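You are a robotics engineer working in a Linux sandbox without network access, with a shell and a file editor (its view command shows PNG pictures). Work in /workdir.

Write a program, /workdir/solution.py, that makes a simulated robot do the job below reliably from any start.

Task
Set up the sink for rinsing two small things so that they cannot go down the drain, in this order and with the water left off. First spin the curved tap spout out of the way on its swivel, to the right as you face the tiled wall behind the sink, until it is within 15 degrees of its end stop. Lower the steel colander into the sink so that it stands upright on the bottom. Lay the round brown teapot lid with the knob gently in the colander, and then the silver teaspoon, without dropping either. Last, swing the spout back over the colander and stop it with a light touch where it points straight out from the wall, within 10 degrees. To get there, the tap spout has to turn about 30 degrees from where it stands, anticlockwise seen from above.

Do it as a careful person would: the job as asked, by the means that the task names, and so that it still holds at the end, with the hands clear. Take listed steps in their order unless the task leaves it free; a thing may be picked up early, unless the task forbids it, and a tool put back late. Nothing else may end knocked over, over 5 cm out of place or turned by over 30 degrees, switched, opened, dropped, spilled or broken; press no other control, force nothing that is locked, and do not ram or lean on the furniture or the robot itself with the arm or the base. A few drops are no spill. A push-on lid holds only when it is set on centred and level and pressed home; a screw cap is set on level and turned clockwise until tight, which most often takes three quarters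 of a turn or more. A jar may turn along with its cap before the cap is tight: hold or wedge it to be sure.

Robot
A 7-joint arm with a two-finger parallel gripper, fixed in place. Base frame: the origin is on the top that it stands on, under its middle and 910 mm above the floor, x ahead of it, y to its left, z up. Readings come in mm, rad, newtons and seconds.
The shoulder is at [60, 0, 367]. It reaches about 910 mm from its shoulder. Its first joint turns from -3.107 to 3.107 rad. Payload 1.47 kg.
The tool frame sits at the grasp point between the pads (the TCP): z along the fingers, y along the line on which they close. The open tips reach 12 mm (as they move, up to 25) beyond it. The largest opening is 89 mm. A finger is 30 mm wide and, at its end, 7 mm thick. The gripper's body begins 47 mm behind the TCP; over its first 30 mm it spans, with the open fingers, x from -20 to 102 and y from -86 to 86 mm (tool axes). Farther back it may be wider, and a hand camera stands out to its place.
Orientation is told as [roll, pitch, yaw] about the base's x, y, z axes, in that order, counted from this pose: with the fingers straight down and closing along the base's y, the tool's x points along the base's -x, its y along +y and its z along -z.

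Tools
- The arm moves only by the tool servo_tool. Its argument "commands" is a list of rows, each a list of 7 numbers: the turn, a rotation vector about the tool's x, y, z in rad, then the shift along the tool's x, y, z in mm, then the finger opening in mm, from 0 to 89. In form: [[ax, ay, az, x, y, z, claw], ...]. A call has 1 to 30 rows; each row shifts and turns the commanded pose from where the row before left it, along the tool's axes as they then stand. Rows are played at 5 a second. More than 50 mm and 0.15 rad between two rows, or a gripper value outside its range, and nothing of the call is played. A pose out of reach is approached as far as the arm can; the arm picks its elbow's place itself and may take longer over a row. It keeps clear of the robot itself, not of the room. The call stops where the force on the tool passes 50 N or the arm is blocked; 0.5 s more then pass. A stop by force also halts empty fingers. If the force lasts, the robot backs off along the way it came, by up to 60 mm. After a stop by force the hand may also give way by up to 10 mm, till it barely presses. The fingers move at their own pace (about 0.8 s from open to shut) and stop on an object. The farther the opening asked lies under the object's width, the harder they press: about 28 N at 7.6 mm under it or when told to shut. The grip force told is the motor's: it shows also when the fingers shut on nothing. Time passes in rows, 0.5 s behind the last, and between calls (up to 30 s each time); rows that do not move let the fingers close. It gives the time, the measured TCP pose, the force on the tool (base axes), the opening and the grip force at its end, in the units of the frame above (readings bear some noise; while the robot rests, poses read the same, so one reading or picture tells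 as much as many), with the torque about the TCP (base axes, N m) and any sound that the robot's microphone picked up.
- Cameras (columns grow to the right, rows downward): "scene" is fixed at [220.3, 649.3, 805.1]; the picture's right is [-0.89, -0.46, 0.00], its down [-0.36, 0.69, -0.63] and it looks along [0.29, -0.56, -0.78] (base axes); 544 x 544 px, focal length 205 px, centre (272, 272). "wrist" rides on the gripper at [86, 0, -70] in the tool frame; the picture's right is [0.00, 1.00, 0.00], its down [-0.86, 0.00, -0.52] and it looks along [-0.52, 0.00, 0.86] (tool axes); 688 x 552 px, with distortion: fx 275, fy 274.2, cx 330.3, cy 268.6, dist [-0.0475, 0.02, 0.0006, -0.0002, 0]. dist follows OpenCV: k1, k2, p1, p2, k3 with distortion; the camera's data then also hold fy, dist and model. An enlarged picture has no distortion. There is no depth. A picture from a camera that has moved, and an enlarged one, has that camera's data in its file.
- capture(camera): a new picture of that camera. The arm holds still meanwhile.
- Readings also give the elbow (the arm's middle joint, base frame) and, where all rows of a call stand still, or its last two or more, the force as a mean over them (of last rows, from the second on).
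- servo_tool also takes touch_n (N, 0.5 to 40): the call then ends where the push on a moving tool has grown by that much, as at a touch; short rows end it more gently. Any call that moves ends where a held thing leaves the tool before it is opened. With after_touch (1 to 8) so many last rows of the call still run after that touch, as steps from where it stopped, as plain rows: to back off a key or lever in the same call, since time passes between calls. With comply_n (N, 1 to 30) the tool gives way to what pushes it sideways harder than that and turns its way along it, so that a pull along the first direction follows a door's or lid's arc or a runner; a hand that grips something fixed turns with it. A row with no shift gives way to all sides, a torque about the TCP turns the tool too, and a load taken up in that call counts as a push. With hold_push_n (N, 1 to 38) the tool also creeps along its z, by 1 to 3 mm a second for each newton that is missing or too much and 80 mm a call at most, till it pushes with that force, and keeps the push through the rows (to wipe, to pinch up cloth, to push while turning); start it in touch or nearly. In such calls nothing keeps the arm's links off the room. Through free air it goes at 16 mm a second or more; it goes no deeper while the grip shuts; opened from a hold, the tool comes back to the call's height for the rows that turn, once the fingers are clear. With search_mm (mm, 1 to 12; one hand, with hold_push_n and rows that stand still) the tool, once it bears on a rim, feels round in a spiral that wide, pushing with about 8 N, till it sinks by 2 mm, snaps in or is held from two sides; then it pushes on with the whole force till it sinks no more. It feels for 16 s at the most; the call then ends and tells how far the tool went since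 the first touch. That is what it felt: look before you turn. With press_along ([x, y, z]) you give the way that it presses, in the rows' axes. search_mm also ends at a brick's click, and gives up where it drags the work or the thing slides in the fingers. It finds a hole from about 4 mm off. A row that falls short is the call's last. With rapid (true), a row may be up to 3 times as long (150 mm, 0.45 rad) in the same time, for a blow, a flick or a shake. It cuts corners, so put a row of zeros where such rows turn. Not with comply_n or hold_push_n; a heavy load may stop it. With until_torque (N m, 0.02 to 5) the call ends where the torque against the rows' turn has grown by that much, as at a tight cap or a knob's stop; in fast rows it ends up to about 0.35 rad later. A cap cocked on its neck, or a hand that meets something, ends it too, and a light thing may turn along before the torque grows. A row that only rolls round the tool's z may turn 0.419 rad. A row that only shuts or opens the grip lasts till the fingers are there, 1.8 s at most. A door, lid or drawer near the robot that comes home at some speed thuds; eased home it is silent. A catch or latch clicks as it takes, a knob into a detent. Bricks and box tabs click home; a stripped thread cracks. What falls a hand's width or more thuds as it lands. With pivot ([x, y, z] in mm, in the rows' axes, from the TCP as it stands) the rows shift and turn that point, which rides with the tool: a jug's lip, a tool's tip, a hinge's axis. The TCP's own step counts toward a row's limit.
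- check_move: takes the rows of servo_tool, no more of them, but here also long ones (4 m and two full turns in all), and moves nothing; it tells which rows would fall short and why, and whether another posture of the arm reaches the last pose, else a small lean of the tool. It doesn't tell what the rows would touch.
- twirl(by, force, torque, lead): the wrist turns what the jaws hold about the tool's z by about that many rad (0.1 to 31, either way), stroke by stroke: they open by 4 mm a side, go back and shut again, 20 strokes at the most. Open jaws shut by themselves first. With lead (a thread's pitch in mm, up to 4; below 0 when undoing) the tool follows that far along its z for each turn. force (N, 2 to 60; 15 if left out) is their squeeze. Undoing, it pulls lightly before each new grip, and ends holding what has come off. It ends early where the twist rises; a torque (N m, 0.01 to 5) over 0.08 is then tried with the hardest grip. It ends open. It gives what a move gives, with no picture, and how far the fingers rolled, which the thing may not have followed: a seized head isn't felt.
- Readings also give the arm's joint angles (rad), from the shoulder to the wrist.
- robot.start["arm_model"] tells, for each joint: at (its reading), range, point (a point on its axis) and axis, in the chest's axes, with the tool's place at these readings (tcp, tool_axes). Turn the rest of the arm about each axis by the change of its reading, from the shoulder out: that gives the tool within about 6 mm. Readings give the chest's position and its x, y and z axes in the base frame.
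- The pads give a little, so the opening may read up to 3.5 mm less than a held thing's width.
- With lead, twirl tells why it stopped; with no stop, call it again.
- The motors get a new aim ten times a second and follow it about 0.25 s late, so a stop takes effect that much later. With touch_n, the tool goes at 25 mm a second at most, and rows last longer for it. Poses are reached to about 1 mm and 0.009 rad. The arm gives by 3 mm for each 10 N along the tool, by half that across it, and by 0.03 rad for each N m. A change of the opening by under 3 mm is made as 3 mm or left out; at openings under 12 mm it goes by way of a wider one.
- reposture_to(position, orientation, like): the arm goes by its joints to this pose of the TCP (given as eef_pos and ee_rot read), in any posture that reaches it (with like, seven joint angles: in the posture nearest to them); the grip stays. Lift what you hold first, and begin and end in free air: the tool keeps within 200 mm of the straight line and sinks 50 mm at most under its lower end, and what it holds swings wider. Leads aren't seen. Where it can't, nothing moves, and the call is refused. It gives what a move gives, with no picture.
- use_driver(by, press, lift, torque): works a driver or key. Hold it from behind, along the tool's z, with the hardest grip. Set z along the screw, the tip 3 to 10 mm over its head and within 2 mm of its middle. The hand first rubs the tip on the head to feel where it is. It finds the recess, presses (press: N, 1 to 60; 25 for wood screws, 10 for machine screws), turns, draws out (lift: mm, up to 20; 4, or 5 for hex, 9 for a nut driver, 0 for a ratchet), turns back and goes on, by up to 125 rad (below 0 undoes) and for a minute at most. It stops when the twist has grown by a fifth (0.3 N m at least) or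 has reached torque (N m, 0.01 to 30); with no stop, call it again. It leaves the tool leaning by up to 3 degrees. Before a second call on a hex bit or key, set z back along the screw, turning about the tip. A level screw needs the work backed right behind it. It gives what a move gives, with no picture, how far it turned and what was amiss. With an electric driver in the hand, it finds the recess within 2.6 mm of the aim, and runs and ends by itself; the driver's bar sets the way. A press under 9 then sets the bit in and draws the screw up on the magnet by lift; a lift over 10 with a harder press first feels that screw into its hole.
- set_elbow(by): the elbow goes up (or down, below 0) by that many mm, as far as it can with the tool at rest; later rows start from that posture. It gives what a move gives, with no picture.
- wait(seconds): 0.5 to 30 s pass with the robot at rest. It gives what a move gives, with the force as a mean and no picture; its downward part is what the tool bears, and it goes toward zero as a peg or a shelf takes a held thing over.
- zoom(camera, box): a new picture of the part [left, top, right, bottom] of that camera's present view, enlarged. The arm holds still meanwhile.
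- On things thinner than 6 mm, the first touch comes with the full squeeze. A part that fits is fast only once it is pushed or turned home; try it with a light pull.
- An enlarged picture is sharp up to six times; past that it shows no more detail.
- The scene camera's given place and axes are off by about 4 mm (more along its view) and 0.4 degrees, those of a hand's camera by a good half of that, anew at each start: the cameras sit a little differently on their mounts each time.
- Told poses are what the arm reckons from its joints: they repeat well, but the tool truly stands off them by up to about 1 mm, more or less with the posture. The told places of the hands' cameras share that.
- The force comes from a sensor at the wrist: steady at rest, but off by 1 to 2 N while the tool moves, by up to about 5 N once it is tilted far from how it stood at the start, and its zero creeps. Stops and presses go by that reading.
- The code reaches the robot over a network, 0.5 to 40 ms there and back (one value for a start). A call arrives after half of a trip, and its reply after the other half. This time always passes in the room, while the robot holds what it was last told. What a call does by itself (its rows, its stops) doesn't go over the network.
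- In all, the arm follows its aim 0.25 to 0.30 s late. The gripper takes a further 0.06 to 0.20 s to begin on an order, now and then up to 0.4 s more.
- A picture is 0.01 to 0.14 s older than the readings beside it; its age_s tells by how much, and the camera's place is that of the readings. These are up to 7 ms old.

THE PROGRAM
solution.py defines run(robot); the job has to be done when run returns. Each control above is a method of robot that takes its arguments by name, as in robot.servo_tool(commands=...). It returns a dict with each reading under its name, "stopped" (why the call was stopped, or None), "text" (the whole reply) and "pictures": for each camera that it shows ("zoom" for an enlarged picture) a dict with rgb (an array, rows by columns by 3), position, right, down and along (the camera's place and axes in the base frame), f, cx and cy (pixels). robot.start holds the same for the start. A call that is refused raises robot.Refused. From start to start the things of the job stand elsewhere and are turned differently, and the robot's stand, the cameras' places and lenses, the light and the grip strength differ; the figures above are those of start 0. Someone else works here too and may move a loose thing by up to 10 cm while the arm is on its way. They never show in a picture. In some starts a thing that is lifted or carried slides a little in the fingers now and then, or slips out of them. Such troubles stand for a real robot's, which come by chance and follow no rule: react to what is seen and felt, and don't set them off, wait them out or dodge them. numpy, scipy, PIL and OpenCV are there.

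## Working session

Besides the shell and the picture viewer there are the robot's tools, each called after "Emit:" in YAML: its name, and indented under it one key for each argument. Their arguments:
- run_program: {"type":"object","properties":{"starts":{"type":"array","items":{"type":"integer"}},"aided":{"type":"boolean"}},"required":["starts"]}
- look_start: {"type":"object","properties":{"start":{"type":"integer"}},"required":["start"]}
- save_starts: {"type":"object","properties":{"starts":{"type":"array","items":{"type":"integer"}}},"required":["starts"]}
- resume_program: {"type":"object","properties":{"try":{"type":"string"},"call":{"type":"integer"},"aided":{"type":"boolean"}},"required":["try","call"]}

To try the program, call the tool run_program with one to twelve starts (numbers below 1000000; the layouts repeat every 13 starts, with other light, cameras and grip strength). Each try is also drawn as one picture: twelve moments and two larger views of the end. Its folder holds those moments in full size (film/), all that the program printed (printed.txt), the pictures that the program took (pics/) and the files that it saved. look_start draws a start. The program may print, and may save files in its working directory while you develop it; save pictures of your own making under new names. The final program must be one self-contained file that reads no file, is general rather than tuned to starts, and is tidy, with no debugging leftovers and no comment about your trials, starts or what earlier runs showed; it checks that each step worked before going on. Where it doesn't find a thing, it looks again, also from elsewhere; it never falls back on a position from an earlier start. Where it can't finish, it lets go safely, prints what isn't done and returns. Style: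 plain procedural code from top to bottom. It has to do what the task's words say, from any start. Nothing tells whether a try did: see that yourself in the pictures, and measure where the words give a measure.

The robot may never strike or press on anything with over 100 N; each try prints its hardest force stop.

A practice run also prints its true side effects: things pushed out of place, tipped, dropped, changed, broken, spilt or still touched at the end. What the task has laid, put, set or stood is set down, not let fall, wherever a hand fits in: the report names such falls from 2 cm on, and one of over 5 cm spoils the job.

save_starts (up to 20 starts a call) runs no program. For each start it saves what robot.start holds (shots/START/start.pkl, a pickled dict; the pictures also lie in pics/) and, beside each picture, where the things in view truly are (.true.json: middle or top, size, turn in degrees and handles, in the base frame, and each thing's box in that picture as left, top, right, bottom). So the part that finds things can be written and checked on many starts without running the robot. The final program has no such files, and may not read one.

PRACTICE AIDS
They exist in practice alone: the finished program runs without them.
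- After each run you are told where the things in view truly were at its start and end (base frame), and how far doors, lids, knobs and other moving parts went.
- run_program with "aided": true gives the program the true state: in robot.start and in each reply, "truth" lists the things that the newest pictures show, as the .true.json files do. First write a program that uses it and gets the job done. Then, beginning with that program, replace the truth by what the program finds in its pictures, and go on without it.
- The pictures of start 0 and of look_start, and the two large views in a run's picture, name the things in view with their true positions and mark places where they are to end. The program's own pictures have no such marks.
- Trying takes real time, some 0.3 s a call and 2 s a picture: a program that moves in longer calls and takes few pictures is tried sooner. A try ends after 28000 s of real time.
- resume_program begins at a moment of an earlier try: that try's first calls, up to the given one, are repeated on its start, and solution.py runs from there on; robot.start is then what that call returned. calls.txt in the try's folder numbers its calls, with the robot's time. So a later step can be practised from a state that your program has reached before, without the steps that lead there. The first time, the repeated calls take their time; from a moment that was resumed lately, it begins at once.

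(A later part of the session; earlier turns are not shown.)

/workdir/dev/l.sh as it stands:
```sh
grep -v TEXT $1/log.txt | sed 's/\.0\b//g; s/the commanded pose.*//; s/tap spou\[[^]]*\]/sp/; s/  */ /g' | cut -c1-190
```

```bash
cd /workdir; sh dev/l.sh runs/013_start0 | sed -n '8,200p' | cut -c1-150 | sed 's/servo/s/; s/stopped in.*//'
```

```text
8 SNAP 1 sink spout 25/ ander[20, -360, 63] -180/0 t lid[225, -430, 20] -180/0 spoon[223, -259, 7] -99/0
9 s 8 t 20.6 [408.2, -315.8, 172.8] el 415 q [2.1 1.2 1.4 1.2] F [-0.1, -0.4, -0.3] w 88.9 
10 s 2 t 21.6 [404.5, -322.7, 160.6] el 417 q [2. 1.2 1.4 1.4] F [-0.2, -0.2, -0.2] w 88.9 
11 SNAP 2 sink spout 25/ ander[20, -360, 63] -180/0 t lid[225, -430, 20] -180/0 spoon[223, -259, 7] -99/0
12 s 8 t 23.8 [441.2, -322.7, 164.7] el 438 q [2.1 1.3 1.1 0.4] F [-0.2, -0.1, -0.2] w 88.9 
13 s 8 t 26.1 [478.3, -322.8, 168.8] el 485 q [ 2.1 1.5 1. -0.8] F [0.2, -0.1, -0.3] w 88.9 
14 set_e 0 t 27.1 [477.9, -322.8, 168.8] el 426 q [ 2.1 1.6 1.2 -0.8] F [-0.2, -0.6, 0.2] w 88.9 
15 s 3 t 28.3 [492.5, -323.5, 170.2] el 439 q [ 2.1 1.6 1.3 -1.2] F [-0.1, -0.2, -0.4] w 88.9 
16 SNAP 3 sink spout 25/ ander[20, -360, 63] -180/0 t lid[225, -430, 20] -180/0 spoon[223, -259, 7] -99/0
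17 s 8 t 30.5 [464, -362.8, 187.6] el 362 q [ 2.3 1.8 0.7 -0.2] F [-0.4, -0.1, -0.1] w 88.9 
18 s 1 t 31.3 [461.3, -369, 190] el 351 q [ 2.2 1.7 0.7 -0. ] F [0, 0.6, -0.2] w 88.9 
19 set_e 0 t 32.3 [461.2, -369.2, 189] el 412 q [ 2.2 1.6 0.5 -0.1] F [-0.2, -0.3, 0.1] w 88.9 
20 SNAP 4 spout spout 25/ ander[20, -360, 63] -180/0 t lid[225, -430, 20] -180/0 spoon[223, -259, 7] -99/0
21 s 4 t 33.7 [366.1, -409, 179.7] el 384 q [ 2.5 2.5 0.9 -1.2] F [-0.8, -0.2, 0.2] w 88.9 
22 SNAP 5 spoutb spout 25/ ander[20, -360, 63] -180/0 t lid[225, -430, 20] -180/0 spoon[223, -259, 7] -99/0
23 s 2 t 35.3 [412.4, -456.9, 223.6] el 394 q [ 2.3 2.2 0.8 -1. ] F [0.1, -0.2, 0.1] w 36.5 
24 s 9 t 38.6 [438.4, -504.3, 178.4] el 365 q [ 2.1 2.4 0.8 -1. ] F [-0.4, 0.3, 0.3] w 36.5 
25 s 9 t 41.7 [394.1, -545.3, 180] el 370 q [ 2.1 2.5 1.3 -1.5] F [0.7, 0.5, 0.6] w 36.5 
26 s 1 t 42.5 [396.7, -539.1, 179] el 372 q [ 2.1 2.5 1.3 -1.5] F [-0.2, -0.2, 0.1] w 36.5 
27 s 4 t 43.8 [357.1, -504.1, 223] el 394 q [ 2.3 2.4 1.4 -1.5] F [0.3, -0.3, -0.3] w 36.5 
28 s 6 t 45.6 [460.4, -369.8, 191] el 379 q [ 2.2 1.7 0.6 -0.1] F [-0.2, 0.3, -0.1] w 88.9 
29 SNAP 6 spout spout 55.3/ ander[20, -360, 63] -180/0 t lid[225, -430, 20] -180/0 spoon[223, -259, 7] -99/0
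30 s 4 t 47 [366.8, -408.3, 178.1] el 354 q [ 2.5 2.5 1. -1.1] F [-0.4, 0.1, 0.3] w 88.9 
31 SNAP 7 spoutb spout 55.3/ ander[20, -360, 63] -180/0 t lid[225, -430, 20] -180/0 spoon[223, -259, 7] -99/0
32 s 6 t 49 [473.2, -345.5, 119.8] el 401 q [2.1 1.4 0.9 0.2] F [-0.1, 0.4, -0.5] w 88.9 
33 SNAP 8 insink spout 55.3/ ander[20, -360, 63] -180/0 t lid[225, -430, 20] -180/0 spoon[223, -259, 7] -99/0
34 s 6 t 50.9 [258, -309.4, 193.6] el 390 q [2.6 1.2 1. 0.6] F [0, 0, -0.2] w 88.9 
35 SNAP 9 counter spout 55.3/ ander[20, -360, 63] -180/0 t lid[225, -430, 20] -180/0 spoon[223, -259, 7] -99/0
36 s 4 t 52.3 [124.6, -313.9, 213.7] el 397 q [2.8 1.2 1. 0.5] F [-0.5, 0.3, -0.3] w 88.9 
37 SNAP 10 colander spout 55.3/ ander[20, -360, 63] -180/0 t lid[225, -430, 20] -180/0 spoon[223, -259, 7] -99/0
38 s 8 t 54.5 [117.9, -284.2, 191.9] el 465 q [ 3. 1.2 0.9 -0.5] F [-0.3, -0.2, -0.2] w 39.5 
39 set_e 0 t 55.5 [117.8, -284.4, 192] el 431 q [ 2.9 1.3 1. -0.5] F [-0.3, -0.2, 0.1] w 39.5 
40 s 5 t 57 [114.2, -265.8, 177.3] el 470 q [ 3. 1.2 1. -1.1] F [-0.4, -0.1, -0.1] w 39.5 
41 set_e 0 t 58 [114.1, -266, 177.4] el 435 q [ 2.9 1.3 1.1 -1.2] F [-0.2, 0.1, -0.1] w 39.5 
42 SNAP 11 colhover spout 55.3/ ander[20, -360, 63] -180/0 t lid[225, -430, 20] -180/0 spoon[223, -259, 7] -99/0
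43 s 9 t 61.1 [99.2, -280.7, 117.9] el 442 q [ 2.9 1.6 0.9 -1.3] F [-0.2, -0.2, 0] w 39.5 
44 s 1 t 62.5 [99.4, -280.8, 117.8] el 442 q [ 2.9 1.6 0.9 -1.3] F [0.3, -1, 0] w 8 
 NOTE mean force: [-0.07, -0.65, 0.02]
45 SNAP 12 colgrip spout 55.3/ ander[18, -358, 63] 178/0 t lid[225, -430, 20] -180/0 spoon[223, -259, 7] -99/0
46 s 2 t 63.6 [97.9, -281, 137.1] el 443 q [ 2.9 1.5 1. -1.3] F [-0.9, -0.3, -3.5] w 7.6 
47 s 2 t 64.6 [109.4, -281, 173] el 442 q [ 2.9 1.3 1. -1.2] F [-0.4, -0.4, -3.7] w 7.6 
48 SNAP 13 colheld spout 55.3/ ander[28, -358, 119] 178/1 t lid[225, -430, 20] -180/0 spoon[223, -259, 7] -99/0
49 s 8 t 66.8 [306, -286.8, 172.1] el 425 q [ 2.5 1.2 1.2 -0.7] F [0.1, -0.4, -3.6] w 7.6 
50 s 6 t 68.5 [453, -290.8, 172.6] el 418 q [ 2. 1.1 1.3 -0.4] F [-0.4, -0.2, -3.5] w 7.6 
51 s 5 t 70.1 [549.4, -326.3, 172.8] el 409 q [ 1.5 1.1 1.4 -0.3] F [-0.4, -0.1, -4] w 7.6 
52 SNAP 14 colover spout 55.3/ ander[468, -404, 119] 178/1 t lid[225, -430, 20] -180/0 spoon[223, -259, 7] -99/0
53 s 8 t 72.3 [550.3, -327, 59.2] el 358 q [ 1.5 1.2 1.2 -0.2] F [-0.1, 0.2, -3.5] w 7.6 
54 s 3 t 73.5 [549.1, -326.2, 14.7] el 341 q [ 1.5 1.2 1.2 -0.2] F [-0.8, -0.1, -3.5] w 7.6 
55 s 19 t 76.9 [549, -326.9, -20.4] el 321 q [ 1.4 1.2 1.2 -0.2] F [-0.2, -0.4, -2.8] w 7.6 STOP 
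56 SNAP 15 coldown spout 55.3/ ander[467, -405, -74] 178/1 t lid[225, -430, 20] -180/0 spoon[223, -259, 7] -99/0
57 s 1 t 78.3 [545, -329.9, -18.8] el 322 q [ 1.4 1.2 1.2 -0.2] F [0.1, -0.1, 0.2] w 20.5 
58 s 1 t 79 [545, -329.9, -18.8] el 322 q [ 1.4 1.2 1.2 -0.2] F [0.1, 0, 0.2] w 20.5 
 NOTE mean force: [0.11, -0.04, 0.17]
59 s 5 t 80.6 [558.6, -315.5, 38.3] el 350 q [ 1.5 1.2 1.2 -0.2] F [-0.2, -0.4, 0.2] w 20.5 
60 s 2 t 81.6 [558.6, -315.2, 110.2] el 383 q [ 1.5 1.1 1.3 -0.2] F [-0.3, -0.4, -0.2] w 20.5 
61 s 7 t 83.5 [473.5, -347.3, 119.8] el 374 q [2.1 1.5 1. 0.2] F [0, -0.1, -0.1] w 88.5 
62 SNAP 16 insink spout 55.3/ ander[468, -406, -75] 179/1 t lid[225, -430, 20] -180/0 spoon[223, -259, 7] -99/0
63 s 1 t 84.3 [473.2, -346.9, 100.4] el 367 q [2.1 1.5 0.9 0.2] F [-0.4, 0, 0] w 88.5 
64 SNAP 17 lidin spout 55.3/ ander[468, -406, -75] 179/1 t lid[225, -430, 20] -180/0 spoon[223, -259, 7] -99/0
65 s 7 t 86.3 [291.1, -345.8, 142.2] el 390 q [2.4 1.3 1.2 0.7] F [-0.4, 0.1, 0.1] w 88.5 
66 SNAP 18 lid spout 55.3/ ander[468, -406, -75] 179/1 t lid[225, -430, 20] -180/0 spoon[223, -259, 7] -99/0
67 s 8 t 88.5 [258.6, -388, 120.3] el 392 q [2.2 1.3 1.3 1.5] F [0.1, 0, 0.2] w 43.7 
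68 s 8 t 90.8 [224.2, -429.9, 99.8] el 399 q [2.2 1.5 1.4 2.3] F [0, 0, -0.3] w 43.7 
69 SNAP 19 lidhover spout 55.3/ ander[468, -406, -75] 179/1 t lid[225, -430, 20] -180/0 spoon[223, -259, 7] -99/0
70 s 1 t 91.6 [225.6, -430, 66.1] el 388 q [2.1 1.6 1.4 2.3] F [0.2, -0.4, 0.4] w 43.7 
71 s 6 t 93.4 [225.3, -430.1, 49.4] el 378 q [2.1 1.6 1.3 2.3] F [-0.2, 0, 0] w 43.7 
72 s 1 t 94.5 [225.2, -430.1, 49.3] el 378 q [2.1 1.6 1.3 2.3] F [-0.3, 0, 0] w 19.8 
 NOTE mean force: [-0.3, -0.05, 0]
73 SNAP 20 lidgrip spout 55.3/ ander[468, -406, -75] 179/1 t lid[225, -430, 20] 180/0 spoon[223, -259, 7] -99/0
74 s 3 t 95.7 [225.1, -429.6, 69.3] el 389 q [2.2 1.6 1.4 2.3] F [-0.1, 0, -0.8] w 19.8 
75 SNAP 21 lidheld spout 55.3/ ander[468, -406, -75] 179/1 t lid[225, -429, 40] 180/0 spoon[223, -259, 7] -99/0
76 s 8 t 97.9 [419.8, -410.6, 69.9] el 382 q [1.8 1.5 1.4 1.8] F [0.1, -0.3, -0.7] w 19.8 
77 s 2 t 98.9 [467.4, -406.5, 70.6] el 379 q [1.7 1.5 1.4 1.6] F [-0.2, -0.1, -0.5] w 19.8 
78 s 5 t 100.5 [495.1, -404.8, -44.8] el 321 q [1.5 1.6 1.2 1.7] F [-0.6, 0.1, -0.7] w 19.8 
79 SNAP 22 lidover spout 55.3/ ander[468, -406, -75] 179/1 t lid[495, -405, -74] -110/0 spoon[223, -259, 7] -99/0
80 s 12 t 102.6 [494.8, -405.2, -61.6] el 314 q [1.4 1.6 1.2 1.7] F [-0.3, 0, -0.5] w 19.8 STOP 
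81 SNAP 23 liddown spout 55.3/ ander[469, -406, -75] 179/2 t lid[494, -405, -91] -110/0 spoon[223, -259, 7] -99/0
82 s 1 t 103.8 [494.8, -405.1, -61.7] el 314 q [1.4 1.6 1.2 1.7] F [-0.1, -0.1, -0.3] w 34.6 
 NOTE mean force: [-0.22, -0.06, -0.3]
83 s 7 t 105.8 [494.5, -406.1, 100.4] el 393 q [1.6 1.5 1.4 1.7] F [-0.6, 0, -0.1] w 34.6 
84 s 8 t 108 [480.4, -369.9, 101] el 369 q [1.9 1.4 1.2 0.8] F [-0.5, 0.1, -0.2] w 88.9 
85 s 5 t 109.5 [472.9, -347.1, 99.2] el 355 q [2.1 1.6 1. 0.2] F [-0.3, -0.4, -0.1] w 88.9 
86 SNAP 24 lidin spout 55.3/ ander[469, -406, -75] 179/2 t lid[489, -407, -96] -112/2 spoon[223, -259, 7] -99/0
87 s 1 t 110.3 [473.8, -346.3, 100.1] el 357 q [2.1 1.6 1. 0.2] F [0, 0, -0.2] w 88.9 
88 SNAP 25 spoonin spout 55.3/ ander[469, -406, -75] 179/2 t lid[489, -407, -96] -112/2 spoon[223, -259, 7] -99/0
89 s 6 t 113 [282.9, -226.3, 149.7] el 400 q [2.9 1.6 1. 0.1] F [0.3, 0.1, -0.3] w 88.9 
90 SNAP 26 spoon spout 55.3/ ander[469, -406, -75] 179/2 t lid[489, -407, -96] -112/2 spoon[223, -259, 7] -99/0
91 s 4 t 115.1 [223.5, -251.7, 84.1] el 442 q [ 2.7 1.6 1.2 -0.2] F [-0.2, -0.1, 0.2] w 25.8 
92 set_e 0 t 116.1 [223.5, -251.7, 84.3] el 407 q [ 2.7 1.6 1.4 -0.2] F [-0.3, 0.1, -0.2] w 25.8 
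93 SNAP 27 spoonhover spout 55.3/ ander[469, -406, -75] 179/2 t lid[489, -407, -96] -112/2 spoon[223, -259, 7] -99/0
94 s 2 t 117.9 [224.4, -251.1, 38.7] el 391 q [ 2.7 1.8 1.3 -0.3] F [0, 0.2, 0.3] w 25.8 
95 s 8 t 119.8 [224.8, -251.8, 25.2] el 387 q [ 2.6 1.8 1.3 -0.3] F [-0.2, 0.2, 1] w 25.8 STOP 
96 s 1 t 120.5 [224.5, -251.4, 27.4] el 388 q [ 2.7 1.8 1.3 -0.3] F [0.2, 0, 0.4] w 25.8 
97 s 1 t 121.7 [224.5, -251.4, 27.3] el 388 q [ 2.7 1.8 1.3 -0.3] F [0.1, 0.1, 0.4] w 7.2 
 NOTE mean force: [0.17, 0.1, 0.35]
98 SNAP 28 spoongrip spout 55.3/ ander[469, -406, -75] 179/2 t lid[489, -407, -96] -112/2 spoon[223, -259, 7] -99/0
99 s 3 t 122.9 [224.3, -250.4, 49.9] el 400 q [ 2.7 1.8 1.3 -0.3] F [-0.4, -0.3, -0.5] w 7.2 
100 SNAP 29 spoonheld spout 55.3/ ander[469, -406, -75] 179/2 t lid[489, -407, -96] -112/2 spoon[223, -258, 30] -99/0
101 s 8 t 125.1 [375.7, -365.8, 53.9] el 354 q [ 2.2 1.7 1.2 -0.1] F [0.2, 0.3, -0.4] w 7.2 
102 s 3 t 126.3 [433.1, -408.2, 54.6] el 338 q [1.9 1.7 1.2 0. ] F [0.2, -0.2, -0.3] w 7.2 
103 s 5 t 127.9 [433.1, -407.9, -50] el 303 q [1.8 1.8 1. 0. ] F [-0.5, -0.4, -0.3] w 7.2 
104 SNAP 30 spoonover spout 55.3/ ander[469, -406, -75] 179/2 t lid[489, -407, -96] -112/2 spoon[433, -420, -68] -90/15
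105 s 16 t 130.3 [433.2, -408.4, -70.4] el 294 q [1.7 1.8 0.9 0. ] F [0.1, -0.1, -0.4] w 7.2 STOP 
106 SNAP 31 spoondown spout 55.3/ ander[468, -406, -75] 179/1 t lid[488, -407, -96] -112/1 spoon[433, -421, -89] -90/11
107 s 1 t 131.5 [432.9, -407.6, -70.6] el 295 q [1.7 1.8 0.9 0. ] F [-0.2, 0, -0.3] w 16 
 NOTE mean force: [-0.09, -0.09, -0.35]
108 SNAP 32 spoonfree spout 55.3/ ander[469, -406, -75] 179/2 t lid[489, -407, -96] -112/2 spoon[437, -420, -91] -92/11
109 s 8 t 133.8 [433.2, -407.4, 80.8] el 369 q [2. 1.6 1.1 0. ] F [-0.3, 0.1, -0.3] w 16 
110 s 1 t 134.5 [433.1, -407.7, 99.4] el 379 q [2. 1.6 1.1 0. ] F [-0.1, -0.2, 0.2] w 16 
111 s 2 t 136 [473.3, -346.9, 100.4] el 350 q [2.1 1.6 1. 0.2] F [0, 0.1, 0] w 88.9 
112 SNAP 33 spoonin spout 55.3/ ander[469, -406, -75] 179/2 t lid[489, -407, -96] -112/2 spoon[447, -420, -97] -85/10
113 s 3 t 137.2 [452.6, -356.8, 10.4] el 310 q [2. 1.8 0.9 0.2] F [-0.2, -0.1, 0.4] w 88.9 
114 set_e 0 t 138.3 [452.4, -356.4, 10.3] el 363 q [2. 1.6 0.7 0.1] F [-0.2, 0, -0.2] w 88.9 
115 SNAP 34 spoonin spout 55.3/ ander[469, -406, -75] 179/2 t lid[489, -407, -96] -112/2 spoon[447, -420, -97] -85/10
116 s 4 t 139.8 [452.8, -344.6, 150.3] el 434 q [2.2 1.4 0.8 0.2] F [0.1, -0.1, 0] w 88.9 
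117 s 4 t 141.2 [460.8, -369.2, 189.7] el 402 q [ 2.2 1.6 0.5 -0. ] F [-0.1, 0, -0.2] w 88.9 
118 SNAP 35 spout spout 55.3/ ander[469, -406, -75] 179/2 t lid[489, -407, -96] -112/2 spoon[447, -420, -97] -85/10
119 s 4 t 142.8 [367.4, -408.6, 178.8] el 374 q [ 2.5 2.5 0.9 -1.2] F [0.1, 0.3, 0] w 88.9 
120 SNAP 36 spoutb spout 55.3/ ander[469, -406, -75] 179/2 t lid[489, -407, -96] -112/2 spoon[447, -420, -97] -85/10
121 s 3 t 143.9 [358.3, -504, 224.1] el 384 q [ 2.3 2.4 1.4 -1.5] F [0.1, -0.4, -0.3] w 36.1 
122 s 9 t 147.3 [397.8, -538.1, 178.3] el 362 q [ 2.1 2.5 1.3 -1.4] F [-0.2, 0, 0.1] w 36.1 
123 s 15 t 152.1 [490.4, -494.3, 179.2] el 359 q [ 1.9 1.8 0.5 -0.2] F [-1.3, -0.1, -1] w 36.1 
124 s 1 t 153 [481.9, -493.5, 179] el 362 q [ 1.9 1.9 0.5 -0.3] F [-0.2, 0, -0.2] w 36.1 
125 s 4 t 154.4 [468.1, -441.9, 223.7] el 398 q [ 2.1 1.8 0.5 -0.3] F [-0.1, 0.3, 0.1] w 36.1 
126 s 3 t 155.6 [461.1, -369.4, 189.3] el 398 q [ 2.2 1.6 0.5 -0.1] F [-0.1, -0.1, 0] w 88.9 
127 SNAP 37 spout spout -1.3/ ander[469, -406, -75] 179/2 t lid[489, -407, -96] -112/2 spoon[447, -420, -97] -85/10
128 s 4 t 157.1 [367.6, -409.1, 180] el 373 q [ 2.5 2.5 1. -1.2] F [0, -0.3, 0.1] w 88.9 
129 SNAP 38 spoutb spout -1.3/ ander[469, -406, -75] 179/2 t lid[489, -407, -96] -112/2 spoon[447, -420, -97] -85/10
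130 s 6 t 159 [429.5, -286.8, 228] el 448 q [2.3 1.2 0.9 0.3] F [-0.2, 0.2, -0.1] w 88.9 
131 SNAP 39 end spout -1.3/ ander[469, -406, -75] 179/2 t lid[489, -407, -96] -112/2 spoon[447, -420, -97] -85/10
```

Emit:
run_program:
  starts: [101,102,103,104,105,106,107,109,110,112]
  aided: true

```text
start 101: the program ran to its end; ended at 156 s after 132 calls; force stops 0; side effects: none; picture: runs/014_start101/film.png
truly, at the start (base frame, mm): tap spout middle [464.0, -558.0, 161.0], turned to 25.0 degrees (shut 8.0, open 60.0); colander middle [20.0, -360.0, 63.0], turned 180.0 degrees; sink top [473.0, -405.0, -138.0], turned 180.0 degrees; teapot lid middle [238.0, -443.0, 20.0], turned -106.0 degrees; teaspoon middle [319.0, -184.0, 7.0], turned 0.0 degrees; spray cap middle [331.0, -594.0, 100.0], turned 180.0 degrees
truly, at the end (base frame, mm): tap spout middle [483.0, -554.0, 161.0], turned to -1.5 degrees (shut 8.0, open 60.0); colander middle [470.0, -406.0, -75.0], turned -180.0 degrees; sink top [473.0, -405.0, -138.0], turned 180.0 degrees; teapot lid middle [490.0, -406.0, -96.0], turned -38.0 degrees; teaspoon middle [440.0, -422.0, -93.0], turned 92.0 degrees; cold tap handle middle [423.0, -597.0, 56.0], turned to -0.0 degrees (shut 0.0, open 75.0); small pump spray middle [331.0, -594.0, 52.0], turned 180.0 degrees; hot tap handle middle [540.0, -596.0, 56.0], turned to 0.0 degrees (shut 0.0, open 75.0); red moose mug middle [313.0, -591.0, 35.0], turned 180.0 degrees; soap pump middle [192.0, -571.0, 146.0], slid to -0.0 (shut 0.0, open 14.0); cutlery cup middle [705.0, -515.0, 89.0], turned 180.0 degrees; soap dispenser middle [192.0, -588.0, 62.0], turned 180.0 degrees; dish rack middle [802.0, -383.0, 49.0],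 turned 180.0 degrees
truly, parts that move: tap spout turns from 8 (shut) to 60 (open) degrees: 25 at the start, -1.5 to 55.9 on the way, -1.5 at the end; cold tap handle turns from 0 (shut) to 75 (open) degrees: -0 at the start, -0 to -0 on the way, -0 at the end; hot tap handle turns from 0 (shut) to 75 (open) degrees: 0 at the start, 0 to 0 on the way, 0 at the end; soap pump slides from 0 (shut) to 14 (open) mm: -0 at the start, -0 to -0 on the way, -0 at the end; kettle switch turns from 0 (shut) to 14 (open) degrees: 0 at the start, 0 to 0 on the way, 0 at the end; top drawer slides from 0 (shut) to 595 (open) mm: 0 at the start, 0 to 0 on the way, 0 at the end

start 102: the program ran to its end; ended at 159 s after 129 calls; force stops 0; side effects: none; picture: runs/014_start102/film.png
truly, at the start (base frame, mm): tap spout middle [464.0, -558.0, 161.0], turned to 25.0 degrees (shut 8.0, open 60.0); colander middle [20.0, -360.0, 63.0], turned -180.0 degrees; sink top [473.0, -405.0, -138.0], turned -180.0 degrees; teapot lid middle [241.0, -480.0, 20.0], turned 101.0 degrees; teaspoon middle [230.0, -244.0, 7.0], turned -80.0 degrees; soap pump middle [192.0, -571.0, 146.0], slid to -0.0 (shut 0.0, open 14.0); spray cap middle [331.0, -594.0, 100.0], turned 180.0 degrees; left crockery cupboard door middle [184.0, -337.0, 759.0], turned to 0.0 degrees (shut 0.0, open 108.0)
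truly, at the end (base frame, mm): tap spout middle [483.0, -554.0, 161.0], turned to -0.9 degrees (shut 8.0, open 60.0); colander middle [470.0, -407.0, -75.0], turned 179.0 degrees; sink top [473.0, -405.0, -138.0], turned -180.0 degrees; teapot lid middle [489.0, -407.0, -96.0], turned 172.0 degrees; teaspoon middle [455.0, -414.0, -98.0], turned -89.0 degrees; cold tap handle middle [424.0, -597.0, 56.0], turned to -0.0 degrees (shut 0.0, open 75.0); small pump spray middle [331.0, -594.0, 52.0], turned 180.0 degrees; hot tap handle middle [540.0, -596.0, 56.0], turned to 0.0 degrees (shut 0.0, open 75.0); red moose mug middle [313.0, -591.0, 35.0], turned -180.0 degrees; soap pump middle [192.0, -571.0, 146.0], slid to -0.0 (shut 0.0, open 14.0); cutlery cup middle [705.0, -515.0, 89.0], turned -180.0 degrees; soap dispenser middle [192.0, -588.0, 62.0], turned -180.0 degrees; dish rack middle [802.0, -383.0, 49.0], turned -180.0 degrees
truly, parts that move: tap spout turns from 8 (shut) to 60 (open) degrees: 25 at the start, -0.9 to 56.2 on the way, -0.9 at the end; soap pump slides from 0 (shut) to 14 (open) mm: -0 at the start, -0 to -0 on the way, -0 at the end; left crockery cupboard door turns from 0 (shut) to 108 (open) degrees: 0 at the start, 0 to 0 on the way, 0 at the end; cold tap handle turns from 0 (shut) to 75 (open) degrees: -0 at the start, -0 to -0 on the way, -0 at the end; hot tap handle turns from 0 (shut) to 75 (open) degrees: 0 at the start, 0 to 0 on the way, 0 at the end; top drawer slides from 0 (shut) to 595 (open) mm: 0 at the start, 0 to 0 on the way, 0 at the end; kettle switch turns from 0 (shut) to 14 (open) degrees: 0 at the start, 0 to 0 on the way, 0 at the end

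start 103: the program ran to its end; ended at 157 s after 131 calls; force stops 0; side effects: none; picture: runs/014_start103/film.png
truly, at the start (base frame, mm): tap spout middle [464.0, -558.0, 161.0], turned to 25.0 degrees (shut 8.0, open 60.0); colander middle [20.0, -360.0, 63.0], turned 180.0 degrees; sink top [473.0, -405.0, -138.0], turned 180.0 degrees; teapot lid middle [242.0, -471.0, 20.0], turned -167.0 degrees; teaspoon middle [238.0, -252.0, 7.0], turned 117.0 degrees; left crockery cupboard door middle [184.0, -337.0, 759.0], turned to 0.0 degrees (shut 0.0, open 108.0); right food cupboard door middle [626.0, -337.0, 759.0], turned to 0.0 degrees (shut 0.0, open 108.0)
truly, at the end (base frame, mm): tap spout middle [483.0, -554.0, 161.0], turned to -1.8 degrees (shut 8.0, open 60.0); colander middle [470.0, -405.0, -75.0], turned 178.0 degrees; sink top [473.0, -405.0, -138.0], turned 180.0 degrees; teapot lid middle [490.0, -404.0, -96.0], turned -95.0 degrees; teaspoon middle [439.0, -421.0, -92.0], turned 92.0 degrees; cold tap handle middle [423.0, -597.0, 56.0], turned to -0.0 degrees (shut 0.0, open 75.0); small pump spray middle [331.0, -594.0, 52.0], turned 180.0 degrees; hot tap handle middle [540.0, -596.0, 56.0], turned to 0.0 degrees (shut 0.0, open 75.0); red moose mug middle [313.0, -591.0, 35.0], turned 180.0 degrees; soap pump middle [192.0, -571.0, 146.0], slid to -0.0 (shut 0.0, open 14.0); cutlery cup middle [705.0, -515.0, 89.0], turned 180.0 degrees; soap dispenser middle [192.0, -588.0, 62.0], turned 180.0 degrees; dish rack middle [802.0, -383.0, 49.0], turned 180.0 degrees
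truly, parts that move: tap spout turns from 8 (shut) to 60 (open) degrees: 25 at the start, -1.8 to 55.9 on the way, -1.8 at the end; left crockery cupboard door turns from 0 (shut) to 108 (open) degrees: 0 at the start, 0 to 0 on the way, 0 at the end; right food cupboard door turns from 0 (shut) to 108 (open) degrees: 0 at the start, 0 to 0 on the way, 0 at the end; cold tap handle turns from 0 (shut) to 75 (open) degrees: -0 at the start, -0 to -0 on the way, -0 at the end; hot tap handle turns from 0 (shut) to 75 (open) degrees: 0 at the start, 0 to 0 on the way, 0 at the end; soap pump slides from 0 (shut) to 14 (open) mm: -0 at the start, -0 to -0 on the way, -0 at the end; kettle switch turns from 0 (shut) to 14 (open) degrees: 0 at the start, 0 to 0 on the way, 0 at the end; top drawer slides from 0 (shut) to 595 (open) mm: 0 at the start, 0 to 0 on the way, 0 at the end

start 104: the program ran to its end; ended at 165 s after 130 calls; force stops 0; side effects: none; picture: runs/014_start104/film.png
truly, at the start (base frame, mm): tap spout middle [464.0, -558.0, 161.0], turned to 25.0 degrees (shut 8.0, open 60.0); colander middle [20.0, -360.0, 63.0], turned -180.0 degrees; sink top [473.0, -405.0, -138.0], turned -180.0 degrees; teapot lid middle [225.0, -430.0, 20.0], turned -180.0 degrees; teaspoon middle [223.0, -259.0, 7.0], turned -99.0 degrees; soap pump middle [192.0, -571.0, 146.0], slid to -0.0 (shut 0.0, open 14.0); dish brush middle [-10.0, -185.0, 20.0], turned -174.0 degrees; dish soap middle [95.0, -575.0, 113.0], turned -172.0 degrees; spray cap middle [331.0, -594.0, 100.0], turned 180.0 degrees; soap dispenser middle [192.0, -588.0, 62.0], turned -180.0 degrees
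truly, at the end (base frame, mm): tap spout middle [483.0, -554.0, 161.0], turned to -1.2 degrees (shut 8.0, open 60.0); colander middle [471.0, -406.0, -75.0], turned 179.0 degrees; sink top [473.0, -405.0, -138.0], turned -180.0 degrees; teapot lid middle [491.0, -406.0, -96.0], turned -111.0 degrees; teaspoon middle [449.0, -420.0, -97.0], turned -85.0 degrees; cold tap handle middle [424.0, -597.0, 56.0], turned to -0.0 degrees (shut 0.0, open 75.0); small pump spray middle [331.0, -594.0, 52.0], turned 180.0 degrees; hot tap handle middle [540.0, -596.0, 56.0], turned to 0.0 degrees (shut 0.0, open 75.0); red moose mug middle [313.0, -591.0, 35.0], turned -180.0 degrees; soap pump middle [192.0, -571.0, 146.0], slid to -0.0 (shut 0.0, open 14.0); cutlery cup middle [705.0, -515.0, 89.0], turned -180.0 degrees; soap dispenser middle [192.0, -588.0, 62.0], turned -180.0 degrees; dish rack middle [802.0, -383.0, 49.0], turned -180.0 degrees
truly, parts that move: tap spout turns from 8 (shut) to 60 (open) degrees: 25 at the start, -1.2 to 55.7 on the way, -1.2 at the end; soap pump slides from 0 (shut) to 14 (open) mm: -0 at the start, -0 to -0 on the way, -0 at the end; cold tap handle turns from 0 (shut) to 75 (open) degrees: -0 at the start, -0 to -0 on the way, -0 at the end; hot tap handle turns from 0 (shut) to 75 (open) degrees: 0 at the start, 0 to 0 on the way, 0 at the end; kettle lid turns from 0 (shut) to 82 (open) degrees: -0 at the start, -0 to -0 on the way, -0 at the end; kettle switch turns from 0 (shut) to 14 (open) degrees: 0 at the start, 0 to 0 on the way, 0 at the end; top drawer slides from 0 (shut) to 595 (open) mm: 0 at the start, 0 to 0 on the way, 0 at the end

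start 105: the program ran to its end; ended at 156 s after 135 calls; force stops 0; side effects: none; picture: runs/014_start105/film.png
truly, at the start (base frame, mm): tap spout middle [464.0, -558.0, 161.0], turned to 25.0 degrees (shut 8.0, open 60.0); colander middle [20.0, -360.0, 63.0], turned -180.0 degrees; sink top [473.0, -405.0, -138.0], turned -180.0 degrees; teapot lid middle [230.0, -384.0, 20.0], turned -88.0 degrees; teaspoon middle [309.0, -202.0, 7.0], turned 5.0 degrees; right food cupboard door middle [626.0, -337.0, 759.0], turned to 0.0 degrees (shut 0.0, open 108.0); left crockery cupboard door middle [184.0, -337.0, 759.0], turned to 0.0 degrees (shut 0.0, open 108.0)
truly, at the end (base frame, mm): tap spout middle [479.0, -554.0, 161.0], turned to 3.5 degrees (shut 8.0, open 60.0); colander middle [470.0, -406.0, -75.0], turned 179.0 degrees; sink top [473.0, -405.0, -138.0], turned -180.0 degrees; teapot lid middle [490.0, -407.0, -96.0], turned -17.0 degrees; teaspoon middle [439.0, -421.0, -93.0], turned 89.0 degrees; cold tap handle middle [424.0, -597.0, 56.0], turned to -0.0 degrees (shut 0.0, open 75.0); small pump spray middle [331.0, -594.0, 52.0], turned 180.0 degrees; hot tap handle middle [540.0, -596.0, 56.0], turned to 0.0 degrees (shut 0.0, open 75.0); red moose mug middle [313.0, -591.0, 35.0], turned -180.0 degrees; cutlery cup middle [705.0, -515.0, 89.0], turned -180.0 degrees; soap dispenser middle [192.0, -588.0, 62.0], turned -180.0 degrees; dish rack middle [802.0, -383.0, 49.0], turned -180.0 degrees
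truly, parts that move: tap spout turns from 8 (shut) to 60 (open) degrees: 25 at the start, 3.5 to 56.4 on the way, 3.5 at the end; right food cupboard door turns from 0 (shut) to 108 (open) degrees: 0 at the start, 0 to 0 on the way, 0 at the end; left crockery cupboard door turns from 0 (shut) to 108 (open) degrees: 0 at the start, 0 to 0 on the way, 0 at the end; cold tap handle turns from 0 (shut) to 75 (open) degrees: -0 at the start, -0 to -0 on the way, -0 at the end; hot tap handle turns from 0 (shut) to 75 (open) degrees: 0 at the start, 0 to 0 on the way, 0 at the end; soap pump slides from 0 (shut) to 14 (open) mm: -0 at the start, -0 to -0 on the way, -0 at the end; kettle switch turns from 0 (shut) to 14 (open) degrees: 0 at the start, 0 to 0 on the way, 0 at the end; top drawer slides from 0 (shut) to 595 (open) mm: 0 at the start, 0 to 0 on the way, 0 at the end

start 106: the program ran to its end; ended at 99 s after 83 calls; force stops 0; side effects: none; picture: runs/014_start106/film.png
truly, at the start (base frame, mm): tap spout middle [464.0, -558.0, 161.0], turned to 25.0 degrees (shut 8.0, open 60.0); colander middle [20.0, -360.0, 63.0], turned 180.0 degrees; sink top [473.0, -405.0, -138.0], turned 180.0 degrees; teapot lid middle [231.0, -455.0, 20.0], turned -1.0 degrees; teaspoon middle [220.0, -230.0, 7.0], turned -90.0 degrees
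truly, at the end (base frame, mm): colander middle [-25.0, -322.0, 63.0], turned -180.0 degrees; sink top [473.0, -405.0, -138.0], turned 180.0 degrees; teapot lid middle [231.0, -455.0, 20.0], turned -1.0 degrees; teaspoon middle [220.0, -230.0, 7.0], turned -90.0 degrees; dish soap middle [95.0, -575.0, 113.0], turned -172.0 degrees; dish brush middle [-10.0, -185.0, 20.0], turned -174.0 degrees; tumbler middle [-50.0, -530.0, 46.0], turned 180.0 degrees; soap dispenser middle [192.0, -588.0, 62.0], turned 180.0 degrees; cereal bowl middle [-210.0, -265.0, 34.0], turned 180.0 degrees; red moose mug middle [313.0, -591.0, 35.0], turned 180.0 degrees; kettle lid middle [-237.0, -507.0, 215.0], turned to -0.0 degrees (shut 0.0, open 82.0); kettle middle [-262.0, -494.0, 114.0], turned 155.0 degrees; kettle base middle [-234.0, -508.0, 12.0], turned 155.0 degrees; top drawer middle [-132.0, -210.0, -137.0], slid to 0.0 (shut 0.0, open 595.0)
truly, parts that move: tap spout turns from 8 (shut) to 60 (open) degrees: 25 at the start, 25 to 56.5 on the way, 56.5 at the end; cold tap handle turns from 0 (shut) to 75 (open) degrees: -0 at the start, -0 to -0 on the way, -0 at the end; hot tap handle turns from 0 (shut) to 75 (open) degrees: 0 at the start, 0 to 0 on the way, 0 at the end; soap pump slides from 0 (shut) to 14 (open) mm: -0 at the start, -0 to -0 on the way, -0 at the end; kettle lid turns from 0 (shut) to 82 (open) degrees: -0 at the start, -0 to -0 on the way, -0 at the end; kettle switch turns from 0 (shut) to 14 (open) degrees: 0 at the start, 0 to 0 on the way, 0 at the end; top drawer slides from 0 (shut) to 595 (open) mm: 0 at the start, 0 to 0 on the way, 0 at the end
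MISHAP the arm was stopped on its way: stopped in row 5: the arm was blocked; the commanded pose is now the measured one [  66.4 -403.1  152.4]
MISHAP the arm was stopped on its way: stopped in row 4: the arm was blocked; the commanded pose is now the measured one [  99.  -345.   185.5]
MISHAP the arm was stopped on its way: stopped in row 4: the arm was blocked; the commanded pose is now the measured one [  99.9 -346.6  185.7]
MISHAP the arm was stopped on its way: stopped in row 4: the arm was blocked; the commanded pose is now the measured one [  98.6 -342.2  182.3]
gave up

start 107: the program ran to its end; ended at 158 s after 132 calls; force stops 0; side effects: none; picture: runs/014_start107/film.png
truly, at the start (base frame, mm): tap spout middle [464.0, -558.0, 161.0], turned to 25.0 degrees (shut 8.0, open 60.0); colander middle [20.0, -360.0, 63.0], turned 180.0 degrees; sink top [473.0, -405.0, -138.0], turned 180.0 degrees; teapot lid middle [228.0, -378.0, 20.0], turned -1.0 degrees; teaspoon middle [249.0, -231.0, 7.0], turned -109.0 degrees
truly, at the end (base frame, mm): tap spout middle [482.0, -554.0, 161.0], turned to 0.1 degrees (shut 8.0, open 60.0); colander middle [466.0, -405.0, -75.0], turned 178.0 degrees; sink top [473.0, -405.0, -138.0], turned 180.0 degrees; teapot lid middle [486.0, -404.0, -96.0], turned 68.0 degrees; teaspoon middle [443.0, -419.0, -97.0], turned -86.0 degrees; cold tap handle middle [423.0, -597.0, 56.0], turned to -0.0 degrees (shut 0.0, open 75.0); small pump spray middle [331.0, -594.0, 52.0], turned 180.0 degrees; hot tap handle middle [540.0, -596.0, 56.0], turned to 0.0 degrees (shut 0.0, open 75.0); red moose mug middle [313.0, -591.0, 35.0], turned 180.0 degrees; cutlery cup middle [705.0, -515.0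, 89.0], turned 180.0 degrees; soap dispenser middle [192.0, -588.0, 62.0], turned 180.0 degrees; dish rack middle [802.0, -383.0, 49.0], turned 180.0 degrees
truly, parts that move: tap spout turns from 8 (shut) to 60 (open) degrees: 25 at the start, 0.1 to 56.7 on the way, 0.1 at the end; cold tap handle turns from 0 (shut) to 75 (open) degrees: -0 at the start, -0 to -0 on the way, -0 at the end; hot tap handle turns from 0 (shut) to 75 (open) degrees: 0 at the start, 0 to 0 on the way, 0 at the end; soap pump slides from 0 (shut) to 14 (open) mm: -0 at the start, -0 to -0 on the way, -0 at the end; kettle switch turns from 0 (shut) to 14 (open) degrees: 0 at the start, 0 to 0 on the way, 0 at the end; top drawer slides from 0 (shut) to 595 (open) mm: 0 at the start, 0 to 0 on the way, 0 at the end

start 109: the program ran to its end; ended at 151 s after 134 calls; force stops 0; side effects: none; picture: runs/014_start109/film.png
truly, at the start (base frame, mm): tap spout middle [464.0, -558.0, 161.0], turned to 25.0 degrees (shut 8.0, open 60.0); colander middle [20.0, -360.0, 63.0], turned 180.0 degrees; sink top [473.0, -405.0, -138.0], turned 180.0 degrees; teapot lid middle [225.0, -430.0, 20.0], turned 180.0 degrees; teaspoon middle [245.0, -289.0, 7.0], turned -70.0 degrees
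truly, at the end (base frame, mm): tap spout middle [483.0, -554.0, 161.0], turned to -1.8 degrees (shut 8.0, open 60.0); colander middle [471.0, -404.0, -75.0], turned 179.0 degrees; sink top [473.0, -405.0, -138.0], turned 180.0 degrees; teapot lid middle [490.0, -404.0, -96.0], turned -111.0 degrees; teaspoon middle [456.0, -413.0, -98.0], turned -87.0 degrees; cold tap handle middle [423.0, -597.0, 56.0], turned to -0.0 degrees (shut 0.0, open 75.0); small pump spray middle [331.0, -594.0, 52.0], turned 180.0 degrees; hot tap handle middle [540.0, -596.0, 56.0], turned to 0.0 degrees (shut 0.0, open 75.0); red moose mug middle [313.0, -591.0, 35.0], turned 180.0 degrees; soap pump middle [192.0, -571.0, 146.0], slid to -0.0 (shut 0.0, open 14.0); cutlery cup middle [705.0, -515.0, 89.0], turned 180.0 degrees; dish rack middle [802.0, -383.0, 49.0], turned 180.0 degrees; soap dispenser middle [192.0, -588.0, 62.0], turned 180.0 degrees
truly, parts that move: tap spout turns from 8 (shut) to 60 (open) degrees: 25 at the start, -1.8 to 55.5 on the way, -1.8 at the end; cold tap handle turns from 0 (shut) to 75 (open) degrees: -0 at the start, -0 to -0 on the way, -0 at the end; hot tap handle turns from 0 (shut) to 75 (open) degrees: 0 at the start, 0 to 0 on the way, 0 at the end; soap pump slides from 0 (shut) to 14 (open) mm: -0 at the start, -0 to -0 on the way, -0 at the end; kettle lid turns from 0 (shut) to 82 (open) degrees: -0 at the start, -0 to -0 on the way, -0 at the end; kettle switch turns from 0 (shut) to 14 (open) degrees: 0 at the start, 0 to 0 on the way, 0 at the end; top drawer slides from 0 (shut) to 595 (open) mm: 0 at the start, 0 to 0 on the way, 0 at the end

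start 110: the program ran to its end; ended at 161 s after 133 calls; force stops 0; side effects: none; picture: runs/014_start110/film.png
truly, at the start (base frame, mm): tap spout middle [514.0, -558.0, 161.0], turned to 25.0 degrees (shut 8.0, open 60.0); colander middle [70.0, -360.0, 63.0], turned -180.0 degrees; sink top [523.0, -405.0, -138.0], turned -180.0 degrees; teapot lid middle [291.0, -390.0, 20.0], turned 174.0 degrees; teaspoon middle [278.0, -239.0, 7.0], turned 80.0 degrees
truly, at the end (base frame, mm): tap spout middle [533.0, -554.0, 161.0], turned to -0.7 degrees (shut 8.0, open 60.0); colander middle [520.0, -405.0, -75.0], turned 179.0 degrees; sink top [523.0, -405.0, -138.0], turned -180.0 degrees; teapot lid middle [540.0, -405.0, -96.0], turned -115.0 degrees; teaspoon middle [487.0, -421.0, -92.0], turned 90.0 degrees; cold tap handle middle [474.0, -597.0, 56.0], turned to -0.0 degrees (shut 0.0, open 75.0); small pump spray middle [381.0, -594.0, 52.0], turned 180.0 degrees; red moose mug middle [363.0, -591.0, 35.0], turned -180.0 degrees; hot tap handle middle [590.0, -596.0, 56.0], turned to 0.0 degrees (shut 0.0, open 75.0); soap dispenser middle [242.0, -588.0, 62.0], turned -180.0 degrees; cutlery cup middle [755.0, -515.0, 89.0], turned -180.0 degrees; dish soap middle [145.0, -575.0, 113.0], turned -172.0 degrees
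truly, parts that move: tap spout turns from 8 (shut) to 60 (open) degrees: 25 at the start, -0.7 to 56.3 on the way, -0.7 at the end; soap pump slides from 0 (shut) to 14 (open) mm: -0 at the start, -0 to -0 on the way, -0 at the end; cold tap handle turns from 0 (shut) to 75 (open) degrees: -0 at the start, -0 to -0 on the way, -0 at the end; hot tap handle turns from 0 (shut) to 75 (open) degrees: 0 at the start, 0 to 0 on the way, 0 at the end; kettle lid turns from 0 (shut) to 82 (open) degrees: -0 at the start, -0 to -0 on the way, -0 at the end; kettle switch turns from 0 (shut) to 14 (open) degrees: 0 at the start, 0 to 0 on the way, 0 at the end; top drawer slides from 0 (shut) to 595 (open) mm: 0 at the start, 0 to 0 on the way, 0 at the end

start 112: the program ran to its end; ended at 161 s after 130 calls; force stops 0; side effects: none; picture: runs/014_start112/film.png
truly, at the start (base frame, mm): tap spout middle [464.0, -558.0, 161.0], turned to 25.0 degrees (shut 8.0, open 60.0); colander middle [20.0, -360.0, 63.0], turned 180.0 degrees; sink top [473.0, -405.0, -138.0], turned 180.0 degrees; teapot lid middle [225.0, -430.0, 20.0], turned 180.0 degrees; teaspoon middle [238.0, -251.0, 7.0], turned -60.0 degrees
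truly, at the end (base frame, mm): tap spout middle [483.0, -554.0, 161.0], turned to -1.4 degrees (shut 8.0, open 60.0); colander middle [470.0, -404.0, -75.0], turned 178.0 degrees; sink top [473.0, -405.0, -138.0], turned 180.0 degrees; teapot lid middle [489.0, -405.0, -96.0], turned -110.0 degrees; teaspoon middle [455.0, -413.0, -97.0], turned -87.0 degrees; cold tap handle middle [423.0, -597.0, 56.0], turned to -0.0 degrees (shut 0.0, open 75.0); small pump spray middle [331.0, -594.0, 52.0], turned 180.0 degrees; hot tap handle middle [540.0, -596.0, 56.0], turned to 0.0 degrees (shut 0.0, open 75.0); red moose mug middle [313.0, -591.0, 35.0], turned 180.0 degrees; cutlery cup middle [705.0, -515.0, 89.0], turned 180.0 degrees; soap dispenser middle [192.0, -588.0, 62.0], turned 180.0 degrees; dish rack middle [802.0, -383.0, 49.0], turned 180.0 degrees
truly, parts that move: tap spout turns from 8 (shut) to 60 (open) degrees: 25 at the start, -1.4 to 56 on the way, -1.4 at the end; cold tap handle turns from 0 (shut) to 75 (open) degrees: -0 at the start, -0 to -0 on the way, -0 at the end; hot tap handle turns from 0 (shut) to 75 (open) degrees: 0 at the start, 0 to 0 on the way, 0 at the end; soap pump slides from 0 (shut) to 14 (open) mm: -0 at the start, -0 to -0 on the way, -0 at the end; kettle switch turns from 0 (shut) to 14 (open) degrees: 0 at the start, 0 to 0 on the way, 0 at the end; top drawer slides from 0 (shut) to 595 (open) mm: 0 at the start, 0 to 0 on the way, 0 at the end
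```

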